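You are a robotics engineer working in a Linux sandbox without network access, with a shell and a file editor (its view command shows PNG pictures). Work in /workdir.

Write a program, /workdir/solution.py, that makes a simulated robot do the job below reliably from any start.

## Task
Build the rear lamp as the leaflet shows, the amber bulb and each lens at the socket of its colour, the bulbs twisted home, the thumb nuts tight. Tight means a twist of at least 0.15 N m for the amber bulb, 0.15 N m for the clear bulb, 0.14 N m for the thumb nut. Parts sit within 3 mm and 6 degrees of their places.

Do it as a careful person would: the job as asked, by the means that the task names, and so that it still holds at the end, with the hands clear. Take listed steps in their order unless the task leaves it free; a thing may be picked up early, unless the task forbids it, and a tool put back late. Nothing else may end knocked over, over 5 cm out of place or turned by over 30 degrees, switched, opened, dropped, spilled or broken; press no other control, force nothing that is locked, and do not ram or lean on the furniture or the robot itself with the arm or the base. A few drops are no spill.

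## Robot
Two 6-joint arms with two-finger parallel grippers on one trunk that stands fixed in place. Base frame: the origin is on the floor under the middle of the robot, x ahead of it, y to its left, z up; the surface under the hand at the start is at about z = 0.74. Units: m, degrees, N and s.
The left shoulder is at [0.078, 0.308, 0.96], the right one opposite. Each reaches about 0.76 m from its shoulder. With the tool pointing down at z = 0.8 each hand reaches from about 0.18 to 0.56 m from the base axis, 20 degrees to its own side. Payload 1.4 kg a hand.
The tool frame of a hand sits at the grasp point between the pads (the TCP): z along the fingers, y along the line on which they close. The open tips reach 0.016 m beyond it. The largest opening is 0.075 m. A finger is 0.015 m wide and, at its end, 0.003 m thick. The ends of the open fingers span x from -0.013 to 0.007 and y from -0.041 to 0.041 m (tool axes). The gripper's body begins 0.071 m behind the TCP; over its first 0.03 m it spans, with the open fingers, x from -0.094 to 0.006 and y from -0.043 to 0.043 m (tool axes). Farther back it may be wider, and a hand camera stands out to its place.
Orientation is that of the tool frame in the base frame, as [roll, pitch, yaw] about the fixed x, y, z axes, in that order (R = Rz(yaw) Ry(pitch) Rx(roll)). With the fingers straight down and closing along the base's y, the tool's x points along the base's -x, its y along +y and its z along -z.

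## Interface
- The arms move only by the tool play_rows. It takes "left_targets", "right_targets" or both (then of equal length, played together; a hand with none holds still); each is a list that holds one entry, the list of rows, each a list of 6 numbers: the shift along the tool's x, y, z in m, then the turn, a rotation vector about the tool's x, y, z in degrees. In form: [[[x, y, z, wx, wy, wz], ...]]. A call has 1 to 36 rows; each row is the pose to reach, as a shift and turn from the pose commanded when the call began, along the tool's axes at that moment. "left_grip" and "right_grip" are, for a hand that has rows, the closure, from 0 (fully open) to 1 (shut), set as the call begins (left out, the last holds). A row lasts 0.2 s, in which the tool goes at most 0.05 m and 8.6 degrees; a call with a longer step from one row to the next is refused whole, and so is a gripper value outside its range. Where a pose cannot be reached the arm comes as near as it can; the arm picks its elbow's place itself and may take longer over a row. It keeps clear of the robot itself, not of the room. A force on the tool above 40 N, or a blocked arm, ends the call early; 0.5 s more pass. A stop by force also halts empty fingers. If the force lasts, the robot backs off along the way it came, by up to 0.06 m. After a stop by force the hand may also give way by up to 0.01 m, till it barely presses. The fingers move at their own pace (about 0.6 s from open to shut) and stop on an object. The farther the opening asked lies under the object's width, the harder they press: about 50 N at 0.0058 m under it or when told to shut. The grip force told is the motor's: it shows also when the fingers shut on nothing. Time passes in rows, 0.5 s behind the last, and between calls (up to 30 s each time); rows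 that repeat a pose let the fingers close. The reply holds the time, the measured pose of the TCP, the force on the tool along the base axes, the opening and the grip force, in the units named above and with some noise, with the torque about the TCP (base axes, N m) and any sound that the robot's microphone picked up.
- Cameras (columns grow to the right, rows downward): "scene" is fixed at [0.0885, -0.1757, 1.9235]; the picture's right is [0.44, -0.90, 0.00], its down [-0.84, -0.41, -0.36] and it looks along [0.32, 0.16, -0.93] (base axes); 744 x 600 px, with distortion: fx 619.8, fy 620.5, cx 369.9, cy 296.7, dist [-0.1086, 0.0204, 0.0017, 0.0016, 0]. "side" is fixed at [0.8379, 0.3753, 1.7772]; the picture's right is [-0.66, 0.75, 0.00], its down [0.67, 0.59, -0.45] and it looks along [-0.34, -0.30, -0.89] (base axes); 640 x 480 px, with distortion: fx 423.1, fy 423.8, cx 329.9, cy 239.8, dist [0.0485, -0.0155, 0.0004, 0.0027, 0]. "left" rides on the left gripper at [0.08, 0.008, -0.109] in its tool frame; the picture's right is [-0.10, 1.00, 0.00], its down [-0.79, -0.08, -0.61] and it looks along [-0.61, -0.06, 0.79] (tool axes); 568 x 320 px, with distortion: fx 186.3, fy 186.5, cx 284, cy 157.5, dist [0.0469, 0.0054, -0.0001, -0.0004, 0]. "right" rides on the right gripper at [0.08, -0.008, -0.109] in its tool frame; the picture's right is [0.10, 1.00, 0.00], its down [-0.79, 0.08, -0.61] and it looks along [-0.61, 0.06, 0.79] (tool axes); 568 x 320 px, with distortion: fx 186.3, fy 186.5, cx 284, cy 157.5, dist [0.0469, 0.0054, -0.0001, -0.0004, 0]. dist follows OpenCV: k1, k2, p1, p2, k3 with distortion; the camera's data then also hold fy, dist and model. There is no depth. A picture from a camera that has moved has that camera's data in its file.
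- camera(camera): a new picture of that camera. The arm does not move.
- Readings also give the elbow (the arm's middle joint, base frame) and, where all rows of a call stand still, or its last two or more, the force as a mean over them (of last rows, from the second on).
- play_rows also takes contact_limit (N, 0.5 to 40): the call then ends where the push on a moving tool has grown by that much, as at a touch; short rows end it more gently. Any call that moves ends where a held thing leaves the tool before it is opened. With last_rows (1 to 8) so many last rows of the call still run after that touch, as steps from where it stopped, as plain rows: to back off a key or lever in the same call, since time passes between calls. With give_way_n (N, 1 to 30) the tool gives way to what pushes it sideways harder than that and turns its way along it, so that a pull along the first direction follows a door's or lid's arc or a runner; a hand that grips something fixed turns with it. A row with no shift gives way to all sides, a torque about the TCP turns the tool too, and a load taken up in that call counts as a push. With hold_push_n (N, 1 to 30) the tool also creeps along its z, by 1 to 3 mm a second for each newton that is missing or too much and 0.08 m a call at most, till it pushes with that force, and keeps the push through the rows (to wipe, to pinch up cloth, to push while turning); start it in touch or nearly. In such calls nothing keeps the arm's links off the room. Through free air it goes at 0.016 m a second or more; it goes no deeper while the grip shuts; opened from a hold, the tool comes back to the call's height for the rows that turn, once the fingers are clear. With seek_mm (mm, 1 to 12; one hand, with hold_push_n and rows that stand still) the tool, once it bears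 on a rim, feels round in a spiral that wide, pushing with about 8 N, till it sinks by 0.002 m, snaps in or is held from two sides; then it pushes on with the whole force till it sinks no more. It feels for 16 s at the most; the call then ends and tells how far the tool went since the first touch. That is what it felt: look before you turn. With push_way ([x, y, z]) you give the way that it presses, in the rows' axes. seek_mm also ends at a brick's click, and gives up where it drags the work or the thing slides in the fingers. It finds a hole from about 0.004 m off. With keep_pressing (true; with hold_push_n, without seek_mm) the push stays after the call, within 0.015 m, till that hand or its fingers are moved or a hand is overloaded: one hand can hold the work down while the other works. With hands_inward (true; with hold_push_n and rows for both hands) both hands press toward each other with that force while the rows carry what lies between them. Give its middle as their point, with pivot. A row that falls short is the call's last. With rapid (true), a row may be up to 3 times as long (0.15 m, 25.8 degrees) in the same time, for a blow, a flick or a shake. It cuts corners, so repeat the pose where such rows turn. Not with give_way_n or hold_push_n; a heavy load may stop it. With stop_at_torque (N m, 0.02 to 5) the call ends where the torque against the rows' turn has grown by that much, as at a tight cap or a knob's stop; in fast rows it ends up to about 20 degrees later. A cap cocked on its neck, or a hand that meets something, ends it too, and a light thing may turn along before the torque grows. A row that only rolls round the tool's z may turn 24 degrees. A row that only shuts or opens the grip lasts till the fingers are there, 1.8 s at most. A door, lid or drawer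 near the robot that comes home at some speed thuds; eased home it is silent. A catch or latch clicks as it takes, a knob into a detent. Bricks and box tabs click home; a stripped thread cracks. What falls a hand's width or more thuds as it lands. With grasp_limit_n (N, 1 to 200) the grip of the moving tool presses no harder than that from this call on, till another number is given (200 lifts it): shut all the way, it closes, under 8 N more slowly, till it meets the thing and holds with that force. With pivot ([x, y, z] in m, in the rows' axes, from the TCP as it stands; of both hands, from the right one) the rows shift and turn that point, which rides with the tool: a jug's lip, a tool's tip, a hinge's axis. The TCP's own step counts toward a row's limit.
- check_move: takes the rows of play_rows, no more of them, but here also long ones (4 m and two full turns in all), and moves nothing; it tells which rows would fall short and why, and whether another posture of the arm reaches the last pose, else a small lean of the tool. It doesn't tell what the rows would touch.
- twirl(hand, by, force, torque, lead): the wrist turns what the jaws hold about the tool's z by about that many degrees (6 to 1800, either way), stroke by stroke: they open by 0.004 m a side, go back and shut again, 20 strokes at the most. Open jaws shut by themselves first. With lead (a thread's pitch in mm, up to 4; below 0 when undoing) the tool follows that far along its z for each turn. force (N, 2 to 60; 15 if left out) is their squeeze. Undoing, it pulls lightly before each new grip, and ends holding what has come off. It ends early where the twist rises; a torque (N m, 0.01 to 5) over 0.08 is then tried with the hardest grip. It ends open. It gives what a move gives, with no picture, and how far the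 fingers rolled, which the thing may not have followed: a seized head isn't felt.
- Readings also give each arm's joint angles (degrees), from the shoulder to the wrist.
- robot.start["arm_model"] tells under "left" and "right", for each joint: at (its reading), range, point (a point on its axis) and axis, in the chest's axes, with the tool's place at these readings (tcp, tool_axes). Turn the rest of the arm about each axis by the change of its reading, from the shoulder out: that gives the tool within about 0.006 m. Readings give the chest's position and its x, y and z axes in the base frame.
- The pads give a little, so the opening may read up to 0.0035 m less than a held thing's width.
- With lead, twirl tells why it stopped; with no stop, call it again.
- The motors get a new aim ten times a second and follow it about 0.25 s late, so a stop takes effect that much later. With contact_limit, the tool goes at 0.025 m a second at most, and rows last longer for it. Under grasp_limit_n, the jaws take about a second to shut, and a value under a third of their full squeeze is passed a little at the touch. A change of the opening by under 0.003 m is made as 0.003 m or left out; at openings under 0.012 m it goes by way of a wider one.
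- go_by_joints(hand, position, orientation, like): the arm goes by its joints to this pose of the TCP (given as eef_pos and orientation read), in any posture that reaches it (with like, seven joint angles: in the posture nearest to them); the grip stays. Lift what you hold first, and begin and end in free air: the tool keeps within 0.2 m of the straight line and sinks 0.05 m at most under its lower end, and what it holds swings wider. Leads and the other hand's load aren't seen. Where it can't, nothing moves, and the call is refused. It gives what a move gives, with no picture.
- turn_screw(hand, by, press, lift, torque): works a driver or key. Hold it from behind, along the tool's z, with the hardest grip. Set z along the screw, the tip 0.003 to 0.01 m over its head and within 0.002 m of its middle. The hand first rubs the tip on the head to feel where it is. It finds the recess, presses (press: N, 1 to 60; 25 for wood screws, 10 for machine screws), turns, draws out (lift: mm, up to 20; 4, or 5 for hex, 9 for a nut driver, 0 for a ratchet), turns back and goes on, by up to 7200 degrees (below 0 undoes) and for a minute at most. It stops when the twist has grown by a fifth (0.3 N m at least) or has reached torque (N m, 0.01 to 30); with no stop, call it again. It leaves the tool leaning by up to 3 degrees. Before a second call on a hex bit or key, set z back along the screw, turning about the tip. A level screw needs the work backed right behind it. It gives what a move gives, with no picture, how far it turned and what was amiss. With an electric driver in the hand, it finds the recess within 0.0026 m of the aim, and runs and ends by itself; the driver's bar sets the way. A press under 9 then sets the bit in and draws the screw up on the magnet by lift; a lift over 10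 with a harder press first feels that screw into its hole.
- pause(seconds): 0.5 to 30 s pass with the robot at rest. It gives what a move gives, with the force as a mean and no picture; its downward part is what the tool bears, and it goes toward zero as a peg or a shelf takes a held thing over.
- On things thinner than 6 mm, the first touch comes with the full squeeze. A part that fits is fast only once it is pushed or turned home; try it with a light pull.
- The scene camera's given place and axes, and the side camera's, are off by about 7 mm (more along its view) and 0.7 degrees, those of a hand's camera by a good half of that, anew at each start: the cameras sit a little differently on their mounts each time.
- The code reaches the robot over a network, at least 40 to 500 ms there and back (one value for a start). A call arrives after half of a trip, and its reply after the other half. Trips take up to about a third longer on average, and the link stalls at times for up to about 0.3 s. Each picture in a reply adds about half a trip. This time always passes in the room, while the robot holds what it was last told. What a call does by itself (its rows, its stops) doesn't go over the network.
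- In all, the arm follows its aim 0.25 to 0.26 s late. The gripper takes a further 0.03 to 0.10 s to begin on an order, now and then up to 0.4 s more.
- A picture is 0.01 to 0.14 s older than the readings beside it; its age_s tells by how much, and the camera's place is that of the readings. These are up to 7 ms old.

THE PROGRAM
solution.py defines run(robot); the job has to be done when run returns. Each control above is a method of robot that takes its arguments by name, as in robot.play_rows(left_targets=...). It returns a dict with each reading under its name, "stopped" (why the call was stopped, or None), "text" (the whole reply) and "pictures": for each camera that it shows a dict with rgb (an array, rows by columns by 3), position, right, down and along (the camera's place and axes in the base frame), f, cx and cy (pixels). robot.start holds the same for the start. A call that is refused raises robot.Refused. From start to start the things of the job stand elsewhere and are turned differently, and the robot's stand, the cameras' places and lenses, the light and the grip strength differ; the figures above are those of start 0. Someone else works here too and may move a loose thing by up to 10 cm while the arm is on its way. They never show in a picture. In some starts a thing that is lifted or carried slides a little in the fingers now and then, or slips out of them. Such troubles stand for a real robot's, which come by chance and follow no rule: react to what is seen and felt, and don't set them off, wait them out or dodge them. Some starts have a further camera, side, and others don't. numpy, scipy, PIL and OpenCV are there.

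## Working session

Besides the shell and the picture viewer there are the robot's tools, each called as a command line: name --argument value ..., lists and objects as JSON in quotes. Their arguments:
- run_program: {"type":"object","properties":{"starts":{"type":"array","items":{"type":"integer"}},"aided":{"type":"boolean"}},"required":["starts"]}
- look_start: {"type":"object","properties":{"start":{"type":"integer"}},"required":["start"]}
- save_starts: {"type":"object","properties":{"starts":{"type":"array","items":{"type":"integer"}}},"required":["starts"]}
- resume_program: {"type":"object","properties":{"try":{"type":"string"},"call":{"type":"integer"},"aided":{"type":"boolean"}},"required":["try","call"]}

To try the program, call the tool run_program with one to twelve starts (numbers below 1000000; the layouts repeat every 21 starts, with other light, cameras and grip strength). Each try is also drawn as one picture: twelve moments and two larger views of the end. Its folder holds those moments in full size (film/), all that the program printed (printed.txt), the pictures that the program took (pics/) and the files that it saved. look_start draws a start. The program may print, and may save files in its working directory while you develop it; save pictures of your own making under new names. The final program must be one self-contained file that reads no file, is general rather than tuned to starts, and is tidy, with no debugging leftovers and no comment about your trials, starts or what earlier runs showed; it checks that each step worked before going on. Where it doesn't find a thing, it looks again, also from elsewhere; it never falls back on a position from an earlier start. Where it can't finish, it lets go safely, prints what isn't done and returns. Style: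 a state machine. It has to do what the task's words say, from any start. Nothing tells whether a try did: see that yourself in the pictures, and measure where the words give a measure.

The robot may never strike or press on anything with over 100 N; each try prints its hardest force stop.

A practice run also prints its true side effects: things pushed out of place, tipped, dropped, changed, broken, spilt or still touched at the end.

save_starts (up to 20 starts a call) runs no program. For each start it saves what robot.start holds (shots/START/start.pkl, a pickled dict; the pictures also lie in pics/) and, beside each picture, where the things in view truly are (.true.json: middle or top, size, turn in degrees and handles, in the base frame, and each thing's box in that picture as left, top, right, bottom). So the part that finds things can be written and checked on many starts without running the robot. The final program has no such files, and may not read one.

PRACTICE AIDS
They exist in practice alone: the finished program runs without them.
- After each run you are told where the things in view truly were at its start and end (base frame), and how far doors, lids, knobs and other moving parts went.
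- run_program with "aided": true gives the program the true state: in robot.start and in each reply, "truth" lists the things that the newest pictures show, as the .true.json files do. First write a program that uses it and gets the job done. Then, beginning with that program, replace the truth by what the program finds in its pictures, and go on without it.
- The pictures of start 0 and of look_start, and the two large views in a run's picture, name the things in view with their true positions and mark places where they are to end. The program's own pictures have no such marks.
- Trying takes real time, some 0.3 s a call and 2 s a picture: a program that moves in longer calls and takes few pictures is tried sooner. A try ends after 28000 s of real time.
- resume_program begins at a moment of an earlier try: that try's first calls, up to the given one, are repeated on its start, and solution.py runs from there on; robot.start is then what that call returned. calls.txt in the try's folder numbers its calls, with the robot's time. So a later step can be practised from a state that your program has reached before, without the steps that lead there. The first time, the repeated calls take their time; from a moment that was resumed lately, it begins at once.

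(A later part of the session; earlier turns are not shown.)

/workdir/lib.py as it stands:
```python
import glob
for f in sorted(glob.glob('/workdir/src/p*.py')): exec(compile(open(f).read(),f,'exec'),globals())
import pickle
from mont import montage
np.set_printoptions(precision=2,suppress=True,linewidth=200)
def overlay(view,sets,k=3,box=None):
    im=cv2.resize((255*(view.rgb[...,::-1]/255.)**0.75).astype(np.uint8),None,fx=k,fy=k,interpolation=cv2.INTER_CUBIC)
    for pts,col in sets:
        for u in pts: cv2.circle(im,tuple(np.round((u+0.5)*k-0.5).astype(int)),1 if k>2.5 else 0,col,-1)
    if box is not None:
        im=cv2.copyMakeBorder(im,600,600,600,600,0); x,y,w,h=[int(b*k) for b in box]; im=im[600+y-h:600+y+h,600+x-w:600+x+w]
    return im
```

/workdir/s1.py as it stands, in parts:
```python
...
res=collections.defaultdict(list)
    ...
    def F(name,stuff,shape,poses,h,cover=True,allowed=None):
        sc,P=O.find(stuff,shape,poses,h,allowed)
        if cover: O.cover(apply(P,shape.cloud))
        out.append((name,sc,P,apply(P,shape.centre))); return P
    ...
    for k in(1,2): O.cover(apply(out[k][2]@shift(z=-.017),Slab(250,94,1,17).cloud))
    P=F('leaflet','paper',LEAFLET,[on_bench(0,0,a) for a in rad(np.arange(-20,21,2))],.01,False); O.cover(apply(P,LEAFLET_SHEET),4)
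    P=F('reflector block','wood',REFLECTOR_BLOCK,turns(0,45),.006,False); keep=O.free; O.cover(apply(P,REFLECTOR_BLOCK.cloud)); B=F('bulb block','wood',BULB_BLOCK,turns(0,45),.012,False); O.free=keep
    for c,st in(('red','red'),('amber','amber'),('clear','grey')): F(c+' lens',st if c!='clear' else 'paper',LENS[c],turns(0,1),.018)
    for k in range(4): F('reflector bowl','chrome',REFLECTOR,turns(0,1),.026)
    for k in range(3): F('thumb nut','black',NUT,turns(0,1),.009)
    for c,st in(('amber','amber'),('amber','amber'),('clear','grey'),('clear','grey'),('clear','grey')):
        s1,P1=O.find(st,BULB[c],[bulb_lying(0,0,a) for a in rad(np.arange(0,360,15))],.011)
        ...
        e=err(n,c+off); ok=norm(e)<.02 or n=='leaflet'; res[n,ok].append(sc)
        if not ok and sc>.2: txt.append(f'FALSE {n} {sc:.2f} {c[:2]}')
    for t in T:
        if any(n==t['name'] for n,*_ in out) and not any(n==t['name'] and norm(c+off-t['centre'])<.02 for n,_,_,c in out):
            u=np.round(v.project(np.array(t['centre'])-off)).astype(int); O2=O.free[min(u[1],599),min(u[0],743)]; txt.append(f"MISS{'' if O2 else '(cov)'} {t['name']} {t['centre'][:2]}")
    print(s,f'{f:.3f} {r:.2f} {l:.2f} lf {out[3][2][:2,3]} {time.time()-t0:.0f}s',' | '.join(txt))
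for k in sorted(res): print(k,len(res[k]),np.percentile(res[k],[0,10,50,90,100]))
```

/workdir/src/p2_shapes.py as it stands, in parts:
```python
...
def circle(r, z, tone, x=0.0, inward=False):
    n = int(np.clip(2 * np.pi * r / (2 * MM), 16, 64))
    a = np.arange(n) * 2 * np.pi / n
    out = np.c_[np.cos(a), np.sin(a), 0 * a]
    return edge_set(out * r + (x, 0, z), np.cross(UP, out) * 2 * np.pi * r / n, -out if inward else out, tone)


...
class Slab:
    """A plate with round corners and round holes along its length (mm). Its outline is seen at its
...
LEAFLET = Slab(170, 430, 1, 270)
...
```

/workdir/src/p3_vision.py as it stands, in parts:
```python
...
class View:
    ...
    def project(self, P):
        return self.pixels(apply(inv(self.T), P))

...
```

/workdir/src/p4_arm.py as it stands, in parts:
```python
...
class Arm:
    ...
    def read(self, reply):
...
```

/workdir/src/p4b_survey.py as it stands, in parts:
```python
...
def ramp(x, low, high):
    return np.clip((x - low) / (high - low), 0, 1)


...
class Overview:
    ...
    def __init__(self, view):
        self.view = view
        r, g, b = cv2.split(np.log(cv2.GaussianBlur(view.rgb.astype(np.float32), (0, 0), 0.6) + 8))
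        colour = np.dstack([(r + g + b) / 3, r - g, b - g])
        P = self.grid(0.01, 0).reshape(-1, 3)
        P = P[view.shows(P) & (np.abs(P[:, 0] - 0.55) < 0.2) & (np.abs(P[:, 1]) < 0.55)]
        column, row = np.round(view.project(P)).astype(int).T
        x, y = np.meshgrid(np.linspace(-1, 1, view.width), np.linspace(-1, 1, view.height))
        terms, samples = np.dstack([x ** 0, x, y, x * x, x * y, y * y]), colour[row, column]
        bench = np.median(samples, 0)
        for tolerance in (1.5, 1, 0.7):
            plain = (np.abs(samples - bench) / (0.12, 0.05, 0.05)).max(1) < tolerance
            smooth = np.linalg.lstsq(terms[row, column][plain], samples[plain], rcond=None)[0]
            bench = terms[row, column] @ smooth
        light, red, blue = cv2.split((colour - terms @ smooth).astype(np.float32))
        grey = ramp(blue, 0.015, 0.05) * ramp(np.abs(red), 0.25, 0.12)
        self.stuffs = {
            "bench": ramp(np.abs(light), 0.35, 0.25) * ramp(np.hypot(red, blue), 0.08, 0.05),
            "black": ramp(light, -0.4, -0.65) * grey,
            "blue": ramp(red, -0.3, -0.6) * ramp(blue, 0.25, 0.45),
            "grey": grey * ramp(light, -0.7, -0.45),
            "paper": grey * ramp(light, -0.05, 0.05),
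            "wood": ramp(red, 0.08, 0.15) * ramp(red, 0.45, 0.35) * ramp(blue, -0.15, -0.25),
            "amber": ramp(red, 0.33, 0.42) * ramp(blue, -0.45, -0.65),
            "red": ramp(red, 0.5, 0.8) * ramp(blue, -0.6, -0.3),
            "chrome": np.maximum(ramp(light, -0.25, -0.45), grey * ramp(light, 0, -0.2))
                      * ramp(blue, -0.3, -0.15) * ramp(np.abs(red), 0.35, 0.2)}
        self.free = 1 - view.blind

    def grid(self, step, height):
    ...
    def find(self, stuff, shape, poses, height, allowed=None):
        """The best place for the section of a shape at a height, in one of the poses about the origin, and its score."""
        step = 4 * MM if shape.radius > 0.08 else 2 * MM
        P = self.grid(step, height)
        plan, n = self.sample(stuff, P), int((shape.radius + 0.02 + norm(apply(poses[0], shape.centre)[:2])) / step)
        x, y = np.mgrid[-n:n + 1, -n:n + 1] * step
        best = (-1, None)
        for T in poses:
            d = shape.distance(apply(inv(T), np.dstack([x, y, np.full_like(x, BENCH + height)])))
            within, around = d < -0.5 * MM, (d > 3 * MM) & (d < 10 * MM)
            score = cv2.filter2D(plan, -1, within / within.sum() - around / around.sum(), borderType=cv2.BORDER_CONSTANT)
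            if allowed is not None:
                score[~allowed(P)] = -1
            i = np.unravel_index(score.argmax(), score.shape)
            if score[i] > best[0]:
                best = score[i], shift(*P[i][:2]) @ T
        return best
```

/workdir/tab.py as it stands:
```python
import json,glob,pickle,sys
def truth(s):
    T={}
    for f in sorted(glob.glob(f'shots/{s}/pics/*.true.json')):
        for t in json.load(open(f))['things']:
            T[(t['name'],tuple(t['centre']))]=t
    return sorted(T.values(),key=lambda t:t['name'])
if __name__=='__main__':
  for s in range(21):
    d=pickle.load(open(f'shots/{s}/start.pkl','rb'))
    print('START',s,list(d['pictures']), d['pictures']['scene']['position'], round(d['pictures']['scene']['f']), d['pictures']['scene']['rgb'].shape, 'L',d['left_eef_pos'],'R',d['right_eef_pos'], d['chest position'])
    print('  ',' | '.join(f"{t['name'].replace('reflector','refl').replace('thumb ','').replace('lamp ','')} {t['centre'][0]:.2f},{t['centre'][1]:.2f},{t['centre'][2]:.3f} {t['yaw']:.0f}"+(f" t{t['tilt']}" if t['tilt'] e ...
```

```bash
cd /workdir; python3 - <<'E'
s=open('src/p4b_survey.py').read()
s=s.replace('''            "paper": grey * ramp(light, -0.05, 0.05),
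''','''            "clear": grey * ramp(light, -0.3, -0.12),
''').replace('''        self.free = 1 - view.blind
''','''        self.stuffs["other"] = 1 - self.stuffs["bench"]
        self.free = 1 - view.blind
''').replace("borderType=cv2.BORDER_CONSTANT","borderType=cv2.BORDER_REPLICATE")
open('src/p4b_survey.py','w').write(s)
s=open('s1.py').read()
s=s.replace("    out=[]\n","    out=[]; free0=O.free.copy()\n")
s=s.replace("P=F('leaflet','paper',LEAFLET,","P=F('leaflet','other',Slab(170,430,1,270),").replace("st if c!='clear' else 'paper'","c").replace("range(4): F('refl","range(3): F('refl").replace("range(3): F('thumb","range(2): F('thumb").replace("(('amber','amber'),('amber','amber'),('clear','grey'),('clear','grey'),('clear','grey'))","(('amber','amber'),('clear','grey'),('clear','grey'))")
s=s.replace("if not ok and sc>.2: txt","if not ok and sc>.3 and 'block' not in n: txt").replace("O2=O.free[min(u[1],599),min(u[0],743)]; txt.append(","O2=free0[min(u[1],599),min(u[0],743)]; O2 and txt.append(")
s=s.replace("print(s,f'{f:.3f} {r:.2f} {l:.2f} lf {out[3][2][:2,3]} {time.time()-t0:.0f}s',' | '.join(txt))","""txt and print(s,' | '.join(txt))
    im=np.ascontiguousarray(v.rgb[...,::-1]*(.6+.4*O.free[...,None])).astype(np.uint8)
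    for n,sc,P,c in out: u=v.project(c).astype(int); cv2.putText(im,f'{n[0]}{n.split()[-1][0]}{sc:.1f}',(u[0]+5,u[1]),0,.4,(0,0,255),1); cv2.circle(im,tuple(u),2,(0,255,0),-1)
    cv2.imwrite(f'v/s{s}.png',im)""")
s=s.replace("for k in sorted(res): print(k,len(res[k]),np.percentile(res[k],[0,10,50,90,100]))","for k in sorted(res): k[1] and print(k[0],len(res[k]),np.percentile(res[k],[0,10,50,90,100]))")
open('s1.py','w').write(s)
E
python3 s1.py 2>&1 | cut -c1-200
```

```text
0 FALSE clear lens 0.43 [0.7  0.07] | FALSE clear bulb 0.82 [0.76 0.09] | MISS clear bulb [0.314, 0.299]
1 MISS thumb nut [0.437, -0.186]
3 FALSE clear lens 0.40 [ 0.95 -0.61] | FALSE reflector bowl 0.44 [0.92 0.15] | FALSE clear bulb 0.52 [0.95 0.2 ] | MISS amber bulb [0.271, 0.223] | MISS clear bulb [0.333, 0.284]
4 FALSE reflector bowl 0.33 [0.45 0.18] | MISS clear bulb [0.443, 0.185]
5 FALSE clear bulb 0.68 [0.91 0.07] | MISS clear bulb [0.456, 0.273]
6 MISS amber bulb [0.483, 0.248]
8 MISS reflector block [0.48, 0.3]
10 MISS thumb nut [0.359, -0.519]
12 FALSE reflector bowl 0.48 [ 0.58 -0.42] | FALSE thumb nut 0.61 [0.49 0.55] | MISS amber bulb [0.418, 0.225] | MISS clear bulb [0.45, 0.136]
13 FALSE reflector bowl 0.31 [0.58 0.07]
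14 FALSE reflector bowl 0.34 [0.35 0.35] | MISS bulb block [0.433, 0.276] | MISS clear bulb [0.367, 0.351] | MISS reflector bowl [0.701, -0.015]
15 FALSE reflector bowl 0.60 [0.48 0.43] | FALSE thumb nut 0.67 [0.53 0.19] | FALSE thumb nut 0.79 [0.53 0.17] | MISS reflector bowl [0.486, 0.442] | MISS thumb nut [0.396, -0.113] | MISS thumb nut [0
17 FALSE chrome bezel 0.33 [ 0.76 -0.05] | FALSE clear lens 0.51 [0.93 0.19] | FALSE reflector bowl 0.61 [ 0.59 -0.21] | FALSE reflector bowl 0.57 [ 0.61 -0.3 ] | FALSE thumb nut 0.69 [0.88 0.19] | FA
21 FALSE clear lens 0.48 [ 0.74 -0.32] | FALSE thumb nut 0.75 [ 0.77 -0.36] | FALSE thumb nut 0.52 [ 0.67 -0.29] | FALSE clear bulb 0.72 [ 0.74 -0.36] | MISS clear bulb [0.314, 0.299]
22 FALSE thumb nut 0.77 [0.55 0.24] | FALSE thumb nut 0.67 [0.54 0.22] | MISS thumb nut [0.536, -0.2] | MISS thumb nut [0.437, -0.186]
23 FALSE clear bulb 0.39 [0.48 0.45]
24 FALSE clear lens 0.61 [ 0.56 -0.48] | FALSE reflector bowl 0.45 [0.93 0.14] | FALSE thumb nut 0.42 [ 0.63 -0.16] | FALSE clear bulb 0.66 [0.9  0.11] | MISS clear bulb [0.333, 0.284]
25 FALSE clear bulb 0.42 [0.44 0.01] | MISS clear bulb [0.426, 0.007]
26 FALSE clear bulb 0.64 [ 0.83 -0.34] | MISS clear bulb [0.456, 0.273] | MISS reflector block [0.566, 0.273]
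27 MISS amber bulb [0.483, 0.248]
29 FALSE thumb nut 0.80 [0.88 0.13] | FALSE clear bulb 0.70 [0.84 0.12] | FALSE clear bulb 0.69 [0.75 0.15] | MISS clear bulb [0.408, 0.172] | MISS clear bulb [0.408, 0.363]
30 FALSE reflector bowl 0.34 [0.91 0.25] | FALSE thumb nut 0.82 [0.92 0.18] | FALSE clear bulb 0.73 [0.81 0.2 ] | FALSE clear bulb 0.71 [0.96 0.2 ] | MISS clear bulb [0.487, 0.445] | MISS thumb nut [0
31 FALSE reflector bowl 0.61 [ 0.51 -0.11] | FALSE reflector bowl 0.60 [0.53 0.22] | FALSE thumb nut 0.77 [ 0.51 -0.07]
33 FALSE reflector bowl 0.65 [ 0.49 -0.39] | FALSE thumb nut 0.56 [ 0.48 -0.47] | FALSE clear bulb 0.79 [0.87 0.18] | MISS clear bulb [0.425, 0.307] | MISS reflector bowl [0.45, 0.501]
34 FALSE reflector bowl 0.32 [0.68 0.37] | MISS thumb nut [0.395, -0.286]
35 FALSE amber lens 0.71 [ 0.5  -0.47] | MISS amber lens [0.513, -0.51]
36 FALSE thumb nut 0.54 [0.91 0.16] | FALSE clear bulb 0.76 [0.78 0.17] | MISS clear bulb [0.373, 0.369] | MISS thumb nut [0.384, -0.16]
38 FALSE chrome bezel 0.34 [0.95 0.2 ] | FALSE reflector bowl 0.49 [0.33 0.34] | FALSE clear bulb 0.64 [ 0.54 -0.48] | MISS amber bulb [0.326, 0.217] | MISS clear bulb [0.34, 0.329]
amber bulb 28 [0.24 0.48 0.54 0.9  0.91]
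amber lens 35 [0.46 0.67 0.73 0.8  0.85]
blue seal 39 [0.69 0.85 0.88 0.9  0.91]
bulb block 35 [0.43 0.67 0.84 0.87 0.9 ]
chrome bezel 37 [0.36 0.86 0.91 0.94 0.97]
clear bulb 50 [0.43 0.48 0.74 0.81 0.84]
clear lens 32 [0.47 0.74 0.81 0.84 0.86]
lamp housing 40 [0.27 0.35 0.77 0.8  0.85]
leaflet 40 [0.38 0.44 0.48 0.53 0.58]
red lens 35 [0.16 0.56 0.76 0.84 0.87]
reflector block 31 [0.57 0.69 0.87 0.96 0.98]
reflector bowl 99 [0.31 0.53 0.74 0.88 0.94]
thumb nut 55 [0.29 0.51 0.62 0.7  0.85]
```

```bash
cd /workdir && ls && wc -l src/*.py exp/common.py
```

```text
__pycache__
a1.py
a2.py
build.py
ck
d1.py
e1.pkl
e1.py
e2.py
e3.py
e4.py
e5.py
exp
f1.py
geo.py
k0.py
kin.py
last.sh
lib.py
looks.py
mont.py
off.py
pics
r1.py
r2.py
r3.py
r4.py
runs
s1.py
shots
snaps.py
solution.py
src
start0
t1.py
t10.py
t11.py
t2.pkl
t2.py
t3.pkl
t3.py
t4.pkl
t4.py
t5.py
t6.py
t7.py
t8.py
t9.py
tab.py
v
vis.py
  149 src/p1_geom.py
  174 src/p2_shapes.py
  299 src/p3_vision.py
  204 src/p4_arm.py
   95 src/p4b_survey.py
   59 src/p5_world.py
  124 src/p6_plan.py
   86 exp/common.py
 1190 total
```

```bash
cd /workdir && cat src/p1_geom.py src/p2_shapes.py
```

```text
"""Builds the rear lamp: reflectors, bulbs, seal, lenses, bezel and thumb nuts, in the leaflet's order."""
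import functools
import itertools

import cv2
import numpy as np
from scipy.ndimage import map_coordinates
from scipy.spatial.transform import Rotation

# ---------------------------------------------------------------- geometry

MM = 0.001
BENCH = 0.74
UP = np.array([0.0, 0.0, 1.0])
rad, deg, norm = np.radians, np.degrees, np.linalg.norm


def rot(v):
    return cv2.Rodrigues(np.asarray(v, float))[0]


def rotvec(R):
    return Rotation.from_matrix(R).as_rotvec()


def rot_x(a):
    c, s = np.cos(a), np.sin(a)
    return np.array([[1, 0, 0], [0, c, -s], [0, s, c]])


def rot_y(a):
    c, s = np.cos(a), np.sin(a)
    return np.array([[c, 0, s], [0, 1, 0], [-s, 0, c]])


def rot_z(a):
    c, s = np.cos(a), np.sin(a)
    return np.array([[c, -s, 0], [s, c, 0], [0, 0, 1]])


def pose(R=np.eye(3), p=(0, 0, 0)):
    T = np.eye(4)
    T[:3, :3], T[:3, 3] = R, p
    return T


def shift(x=0.0, y=0.0, z=0.0):
    return pose(p=(x, y, z))


def on_bench(x, y, yaw=0.0, height=0.0):
    return pose(rot_z(yaw), (x, y, BENCH + height))


def inv(T):
    return pose(T[:3, :3].T, -T[:3, :3].T @ T[:3, 3])


def apply(T, P):
    return np.asarray(P, float) @ T[:3, :3].T + T[:3, 3]


def moved(T, d):
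    """T shifted by d[:3] and turned about its own origin by d[3:], both in base axes."""
    return pose(rot(d[3:]) @ T[:3, :3], T[:3, 3] + d[:3])


def gap(A, B):
    """The d for which moved(A, d) is B."""
    return np.r_[B[:3, 3] - A[:3, 3], rotvec(B[:3, :3] @ A[:3, :3].T)]


def lever(r):
    """Carries a small shift and turn to a point that lies r from its centre."""
    A = np.eye(6)
    A[:3, 3:] = [[0, r[2], -r[1]], [-r[2], 0, r[0]], [r[1], -r[0], 0]]
    return A


def unit(v):
    return v / (norm(v, axis=-1, keepdims=True) + 1e-12)


def heading(v):
    return np.arctan2(v[1], v[0])


def wrap(a):
    return (a + np.pi) % (2 * np.pi) - np.pi


def tilt_of(T):
    return np.arccos(np.clip(T[2, 2], -1, 1))


def spread(xy, z, tilt, yaw):
    """Covariance of a pose from its standard deviations in mm and degrees."""
    return np.diag(np.r_[xy * MM, xy * MM, z * MM, rad([tilt, tilt, yaw])] ** 2)


# ---------------------------------------------------------------- kinematics

HANDS = ("left", "right")
SIDE = {"left": 1, "right": -1}
ARM_BASE = {hand: np.array([0.06, 0.3 * SIDE[hand], 0.96]) for hand in HANDS}
SHOULDER, UPPER_ARM, FOREARM, WRIST, ELBOW_BEND = 0.02, 0.264, 0.25224, 0.074, rad(13.763)
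WRIST_TO_TCP = np.array([0.044, 0.0, 0.1663])
JOINT_LOW = rad([-145, -85, 21, -85, -85, -115])
JOINT_HIGH = rad([145, 115, 170, 86, 85, 115])
OPENING = 0.075


def forward(hand, q):
    """Nominal tool pose, and the places of shoulder, elbow and both wrist joints."""
    R = rot_z(q[0])
    shoulder = ARM_BASE[hand] + R[:, 0] * SHOULDER
    elbow = shoulder + (R @ rot_y(q[1]))[:, 2] * UPPER_ARM
    pitch = elbow + (R @ rot_y(q[1] + q[2] - ELBOW_BEND))[:, 2] * FOREARM
    R = R @ rot_y(q[1] + q[2] + q[3])
    wrist = pitch + R[:, 2] * WRIST
    R = R @ rot_x(q[4]) @ rot_z(q[5])
    return pose(R, wrist + R @ WRIST_TO_TCP), (shoulder, elbow, pitch, wrist)


def inverse(hand, T):
    """Nominal joint angles for a tool pose, or None beyond the arm's length."""
    R = T[:3, :3]
    w = T[:3, 3] - R @ WRIST_TO_TCP - ARM_BASE[hand]
    swing = heading(w)
    M = rot_z(-swing) @ R
    pitch = np.arctan2(M[0, 2], M[2, 2]) % (2 * np.pi)
    x = np.hypot(w[0], w[1]) - SHOULDER - WRIST * np.sin(pitch)
    z = w[2] - WRIST * np.cos(pitch)
    c = (x * x + z * z - UPPER_ARM ** 2 - FOREARM ** 2) / (2 * UPPER_ARM * FOREARM)
    if abs(c) > 1:
        return None
    bend = np.arccos(c)
    lift = np.arctan2(x, z) - np.arctan2(FOREARM * np.sin(bend), UPPER_ARM + FOREARM * c)
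    elbow = bend + ELBOW_BEND
    return np.array([swing, lift, elbow, pitch - lift - elbow,
                     np.arcsin(np.clip(-M[1, 2], -1, 1)), np.arctan2(M[1, 0], M[1, 1])])


def pointing_down(yaw, lean=0.0, towards=0.0):
    """Tool axes with the camera looking along yaw, and the fingers leant by lean towards a heading."""
    axis = np.array([np.sin(towards), -np.cos(towards), 0.0])
    return rot(axis * lean) @ rot_z(yaw) @ np.diag([-1.0, 1.0, -1.0])


# ---------------------------------------------------------------- shapes

# How the inside of an edge differs from its outside in a picture.
DARK, BRIGHT, BLUE, WARM, ANY = range(5)


def edge_set(points, steps, outward, tone):
    """Rows of: point, step along the edge, direction out of the material, tone."""
    return np.c_[points, steps, outward, np.full(len(points), tone)]


def circle(r, z, tone, x=0.0, inward=False):
    n = int(np.clip(2 * np.pi * r / (2 * MM), 16, 64))
    a = np.arange(n) * 2 * np.pi / n
    out = np.c_[np.cos(a), np.sin(a), 0 * a]
    return edge_set(out * r + (x, 0, z), np.cross(UP, out) * 2 * np.pi * r / n, -out if inward else out, tone)


class Lathe:
    """A solid of revolution about z; its profile is rows of radius and height in mm, from the foot up."""

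    def __init__(self, profile, tone=None, rings=(), hides=True):
        self.r, self.z = np.array(profile, float).T * MM
        self.tone, self.hides = tone, hides
        self.rings = [circle(r * MM, z * MM, t, inward=inward) for r, z, t, inward in rings]
        self.centre = np.array([0, 0, (self.z[0] + self.z[-1]) / 2])
        self.radius = np.hypot(self.r.max(), np.ptp(self.z) / 2)
        self.cloud = np.vstack([circle(r, z, 0)[::2, :3] for r, z in zip(self.r, self.z)])

    def distance(self, P):
        z = P[..., 2]
        side = np.hypot(P[..., 0], P[..., 1]) - np.interp(z, self.z, self.r)
        return np.maximum(side, np.maximum(self.z[0] - z, z - self.z[-1]))

    def edges(self, eye):
        return np.vstack(self.rings + (self.silhouette(eye) if self.tone is not None else []) + [np.zeros((0, 10))])

    def silhouette(self, eye):
        faces = np.vstack([(0, -1), unit(np.c_[np.diff(self.z), -np.diff(self.r)]), (0, 1)])
        found = []
        for i, (r, z) in enumerate(zip(self.r, self.z)):
            below, above = faces[i], faces[i + 1]
            if below[0] * above[1] - below[1] * above[0] > 0:
                E = circle(r, z, self.tone)
                sight = np.c_[E[:, 6:8] @ eye[:2] - r, np.full(len(E), eye[2] - z)]
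                mean = unit(below + above)
                E[:, 6:9] = E[:, 6:9] * mean[0] + UP * mean[1]
                found.append(E[(sight @ below) * (sight @ above) < 0])
            if i + 1 < len(self.r) and above[0] > 0.05:
                c = (r - above[1] * (eye[2] - z) / above[0]) / (norm(eye[:2]) + 1e-9)
                for a in heading(eye) + np.arccos(c) * np.array([1, -1]) if abs(c) < 1 else ():
                    out = np.array([np.cos(a), np.sin(a), 0])
                    span = out * (self.r[i + 1] - r) + UP * (self.z[i + 1] - z)
                    n = int(np.ceil(norm(span) / (2 * MM)))
                    points = out * r + UP * z + np.outer((np.arange(n) + 0.5) / n, span)
                    normal = out * above[0] + UP * above[1]
                    found.append(edge_set(points, np.tile(span / n, (n, 1)), np.tile(normal, (n, 1)), self.tone))
        return found


class Slab:
    """A plate with round corners and round holes along its length (mm). Its outline is seen at its
    top edge or, where the wall faces the eye, at its foot; a mirroring wall shows only the height seen_at."""

    def __init__(self, length, width, corner, height, tone=None, holes=(), fillet=0, seen_at=None):
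        self.half = np.array([length, width]) / 2 * MM
        self.corner, self.height, self.fillet, self.hides = corner * MM, height * MM, fillet * MM, True
        self.levels = (0, self.height) if seen_at is None else (seen_at * MM, seen_at * MM)
        self.holes = [(x * MM, r * MM) for x, r, _ in holes]
        self.centre = np.array([0, 0, self.height / 2])
        self.radius = norm(np.r_[self.half, self.height / 2])
        rim = self.outline(0 if tone is None else tone)
        self.cloud = np.vstack([rim[::3, :3], rim[::3, :3] + UP * self.height])
        self.rim = np.vstack([rim[:0 if tone is None else None]]
                             + [circle(r * MM, 0, t, x * MM, True) for x, r, t in holes if t is not None])

    def outline(self, tone):
        arc = circle(self.corner, 0, tone)
        arc = arc[np.abs(arc[:, 6:8]).min(1) > 0.01]
        arc[:, :2] += np.sign(arc[:, 6:8]) * (self.half - self.corner)
        found = [arc]
        for axis, sign in itertools.product((0, 1), (1, -1)):
            span = 2 * (self.half[axis] - self.corner)
            n = int(np.ceil(span / (4 * MM)))
            along, out = np.eye(3)[axis], sign * np.eye(3)[1 - axis]
            points = np.outer((np.arange(n) + 0.5) / n - 0.5, along * span) + out * self.half[1 - axis]
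            found.append(edge_set(points, np.tile(along * span / n, (n, 1)), np.tile(out, (n, 1)), tone))
        return np.vstack(found)

    def distance(self, P):
        d = np.abs(P[..., :2]) - (self.half - self.corner)
        side = norm(np.maximum(d, 0), axis=-1) + np.minimum(d.max(-1), 0) - self.corner
        for x, r in self.holes:
            side = np.maximum(side, r - np.hypot(P[..., 0] - x, P[..., 1]))
        return np.maximum(side, np.maximum(-P[..., 2], P[..., 2] - self.height))

    def edges(self, eye):
        E = self.rim.copy()
        out, up = unit(np.c_[((eye - E[:, :3]) * E[:, 6:9]).sum(1), np.full(len(E), eye[2])]).T
        E[:, 2] = np.where(out > 0, *self.levels) + self.fillet * (np.sign(out) - out)
        E[:, :3] += E[:, 6:9] * self.fillet * (up - 1)[:, None]
        return E


PITCH, STUD_X = 74, 138
SOCKET_X = {"amber": -PITCH * MM, "red": 0.0, "clear": PITCH * MM}
STUD_TOP = 49 * MM
GLOBE = 37 * MM


def openings(r, tone, stud_r=None, stud_tone=None):
    return ([(x, r, tone) for x in (-PITCH, 0, PITCH)]
            + [(x, stud_r, stud_tone) for x in (-STUD_X, STUD_X) if stud_r])


def lens_shape(tone):
    return Lathe([(33, 0), (33, 3), (29, 3.1), (27, 27), (24, 28), (23, 32), (17, 35), (6, 38)], tone)


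def bulb_shape(tone):
    return Lathe([(7.5, 0), (7.5, 18), (7.7, 21), (9.6, 27), (12.2, 32.5), (13, 37), (12.3, 41.2), (10.2, 45),
                  (7, 48), (3, 49.7)], tone)


HOUSING = Slab(306, 80, 25, 30, DARK, openings(22, None), fillet=3)
SOCKET = Lathe([(11, 0), (11, 26.5)], rings=[(11.1, 26.5, BRIGHT, False), (7.5, 26.5, BRIGHT, True)])
STUD = Lathe([(3, 33), (3, 47.5), (2, 49)], BRIGHT)
GLAND = Slab(16, 14, 2, 20)
REFLECTOR = Lathe([(15, 0), (22, 22.9), (26.8, 23), (26.8, 32)],
                  rings=[(24.2, 31.3, BRIGHT, True), (26.8, 31.3, BLUE, False)])
SEAL = Slab(306, 80, 25, 2, BLUE, openings(27.2, BLUE, 7, BLUE))
BEZEL = Slab(306, 80, 25, 6, ANY, openings(30.2, ANY, 4), seen_at=4.5)
LENS = {"amber": lens_shape(WARM), "red": lens_shape(WARM), "clear": lens_shape(ANY)}
BULB = {"amber": bulb_shape(WARM), "clear": bulb_shape(ANY)}
NUT = Lathe([(7.8, 0), (7.8, 2.95), (9.7, 3), (9.7, 13), (8.5, 14)], DARK)
BULB_BLOCK = Slab(170, 40, 4, 16, WARM, [(x, 8.5, DARK) for x in (-55, 0, 55)])
REFLECTOR_BLOCK = Slab(236, 50, 6, 8, WARM)
PEG = Lathe([(11, 0), (11, 14)])
REST_SPINE, REST_BAR = Slab(244, 30, 1, 8), Slab(9, 88, 1, 17)
LEAFLET = Slab(170, 430, 1, 270)
LEAFLET_SHEET = np.array([(x, y, z) for x, z in ((-85, 0), (80, 270)) for y in (-215, 215)]) * MM

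# A finger, level by level from its tip: z, the x of its sloping back, and its thickness (mm).
FINGER = np.array([(16, -7, 2.2), (8, -13, 3.8), (0, -19, 6), (-10, -28, 8.5), (-20, -38, 11), (-30, -47, 14.5),
                   (-40, -57, 18.5), (-50, -72, 24), (-58, -94, 28), (-71, -94, 28)]) * MM
FINGER_FRONT = 6.5 * MM


def finger_corners(width, sign, levels=FINGER):
    return np.array([[(x, sign * (width / 2 + t), z) for x in (FINGER_FRONT, back) for t in (0, thick)]
                     for z, back, thick in levels])


class Fingers:
    """The outline that the open fingers show to their own camera, in the tool frame: up the outer edge, over the
    tip and down the inner edge, as x, distance from the pad's face and z (mm)."""
    CORNERS = np.array([(6.5, 15.1, -30), (6.5, 7.5, -12), (6.5, 5.1, 1.1), (6.5, 2.8, 14), (5.2, 3.2, 16.5),
                        (6.9, 0, 14.1), (-3.3, 0, 14.7), (-13, 0.5, 8), (-28, 1.1, -10), (-47, 2.6, -30)]) * MM
    hides = False

    def __init__(self):
        found = []
        for sign in (1, -1):
            for i, (a, b) in enumerate(itertools.pairwise((self.CORNERS + (0, OPENING / 2, 0)) * (1, sign, 1))):
                n = int(np.ceil(norm(b - a) / (2 * MM)))
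                out = (1, 0, 1) if i == 4 else (0, sign if i < 4 else -sign, 0)
                points = a + np.outer((np.arange(n) + 0.5) / n, b - a)
                found.append(edge_set(points, np.tile((b - a) / n, (n, 1)), np.tile(out, (n, 1)), DARK))
        self.outline = np.vstack(found)

    def edges(self, eye):
        return self.outline
```

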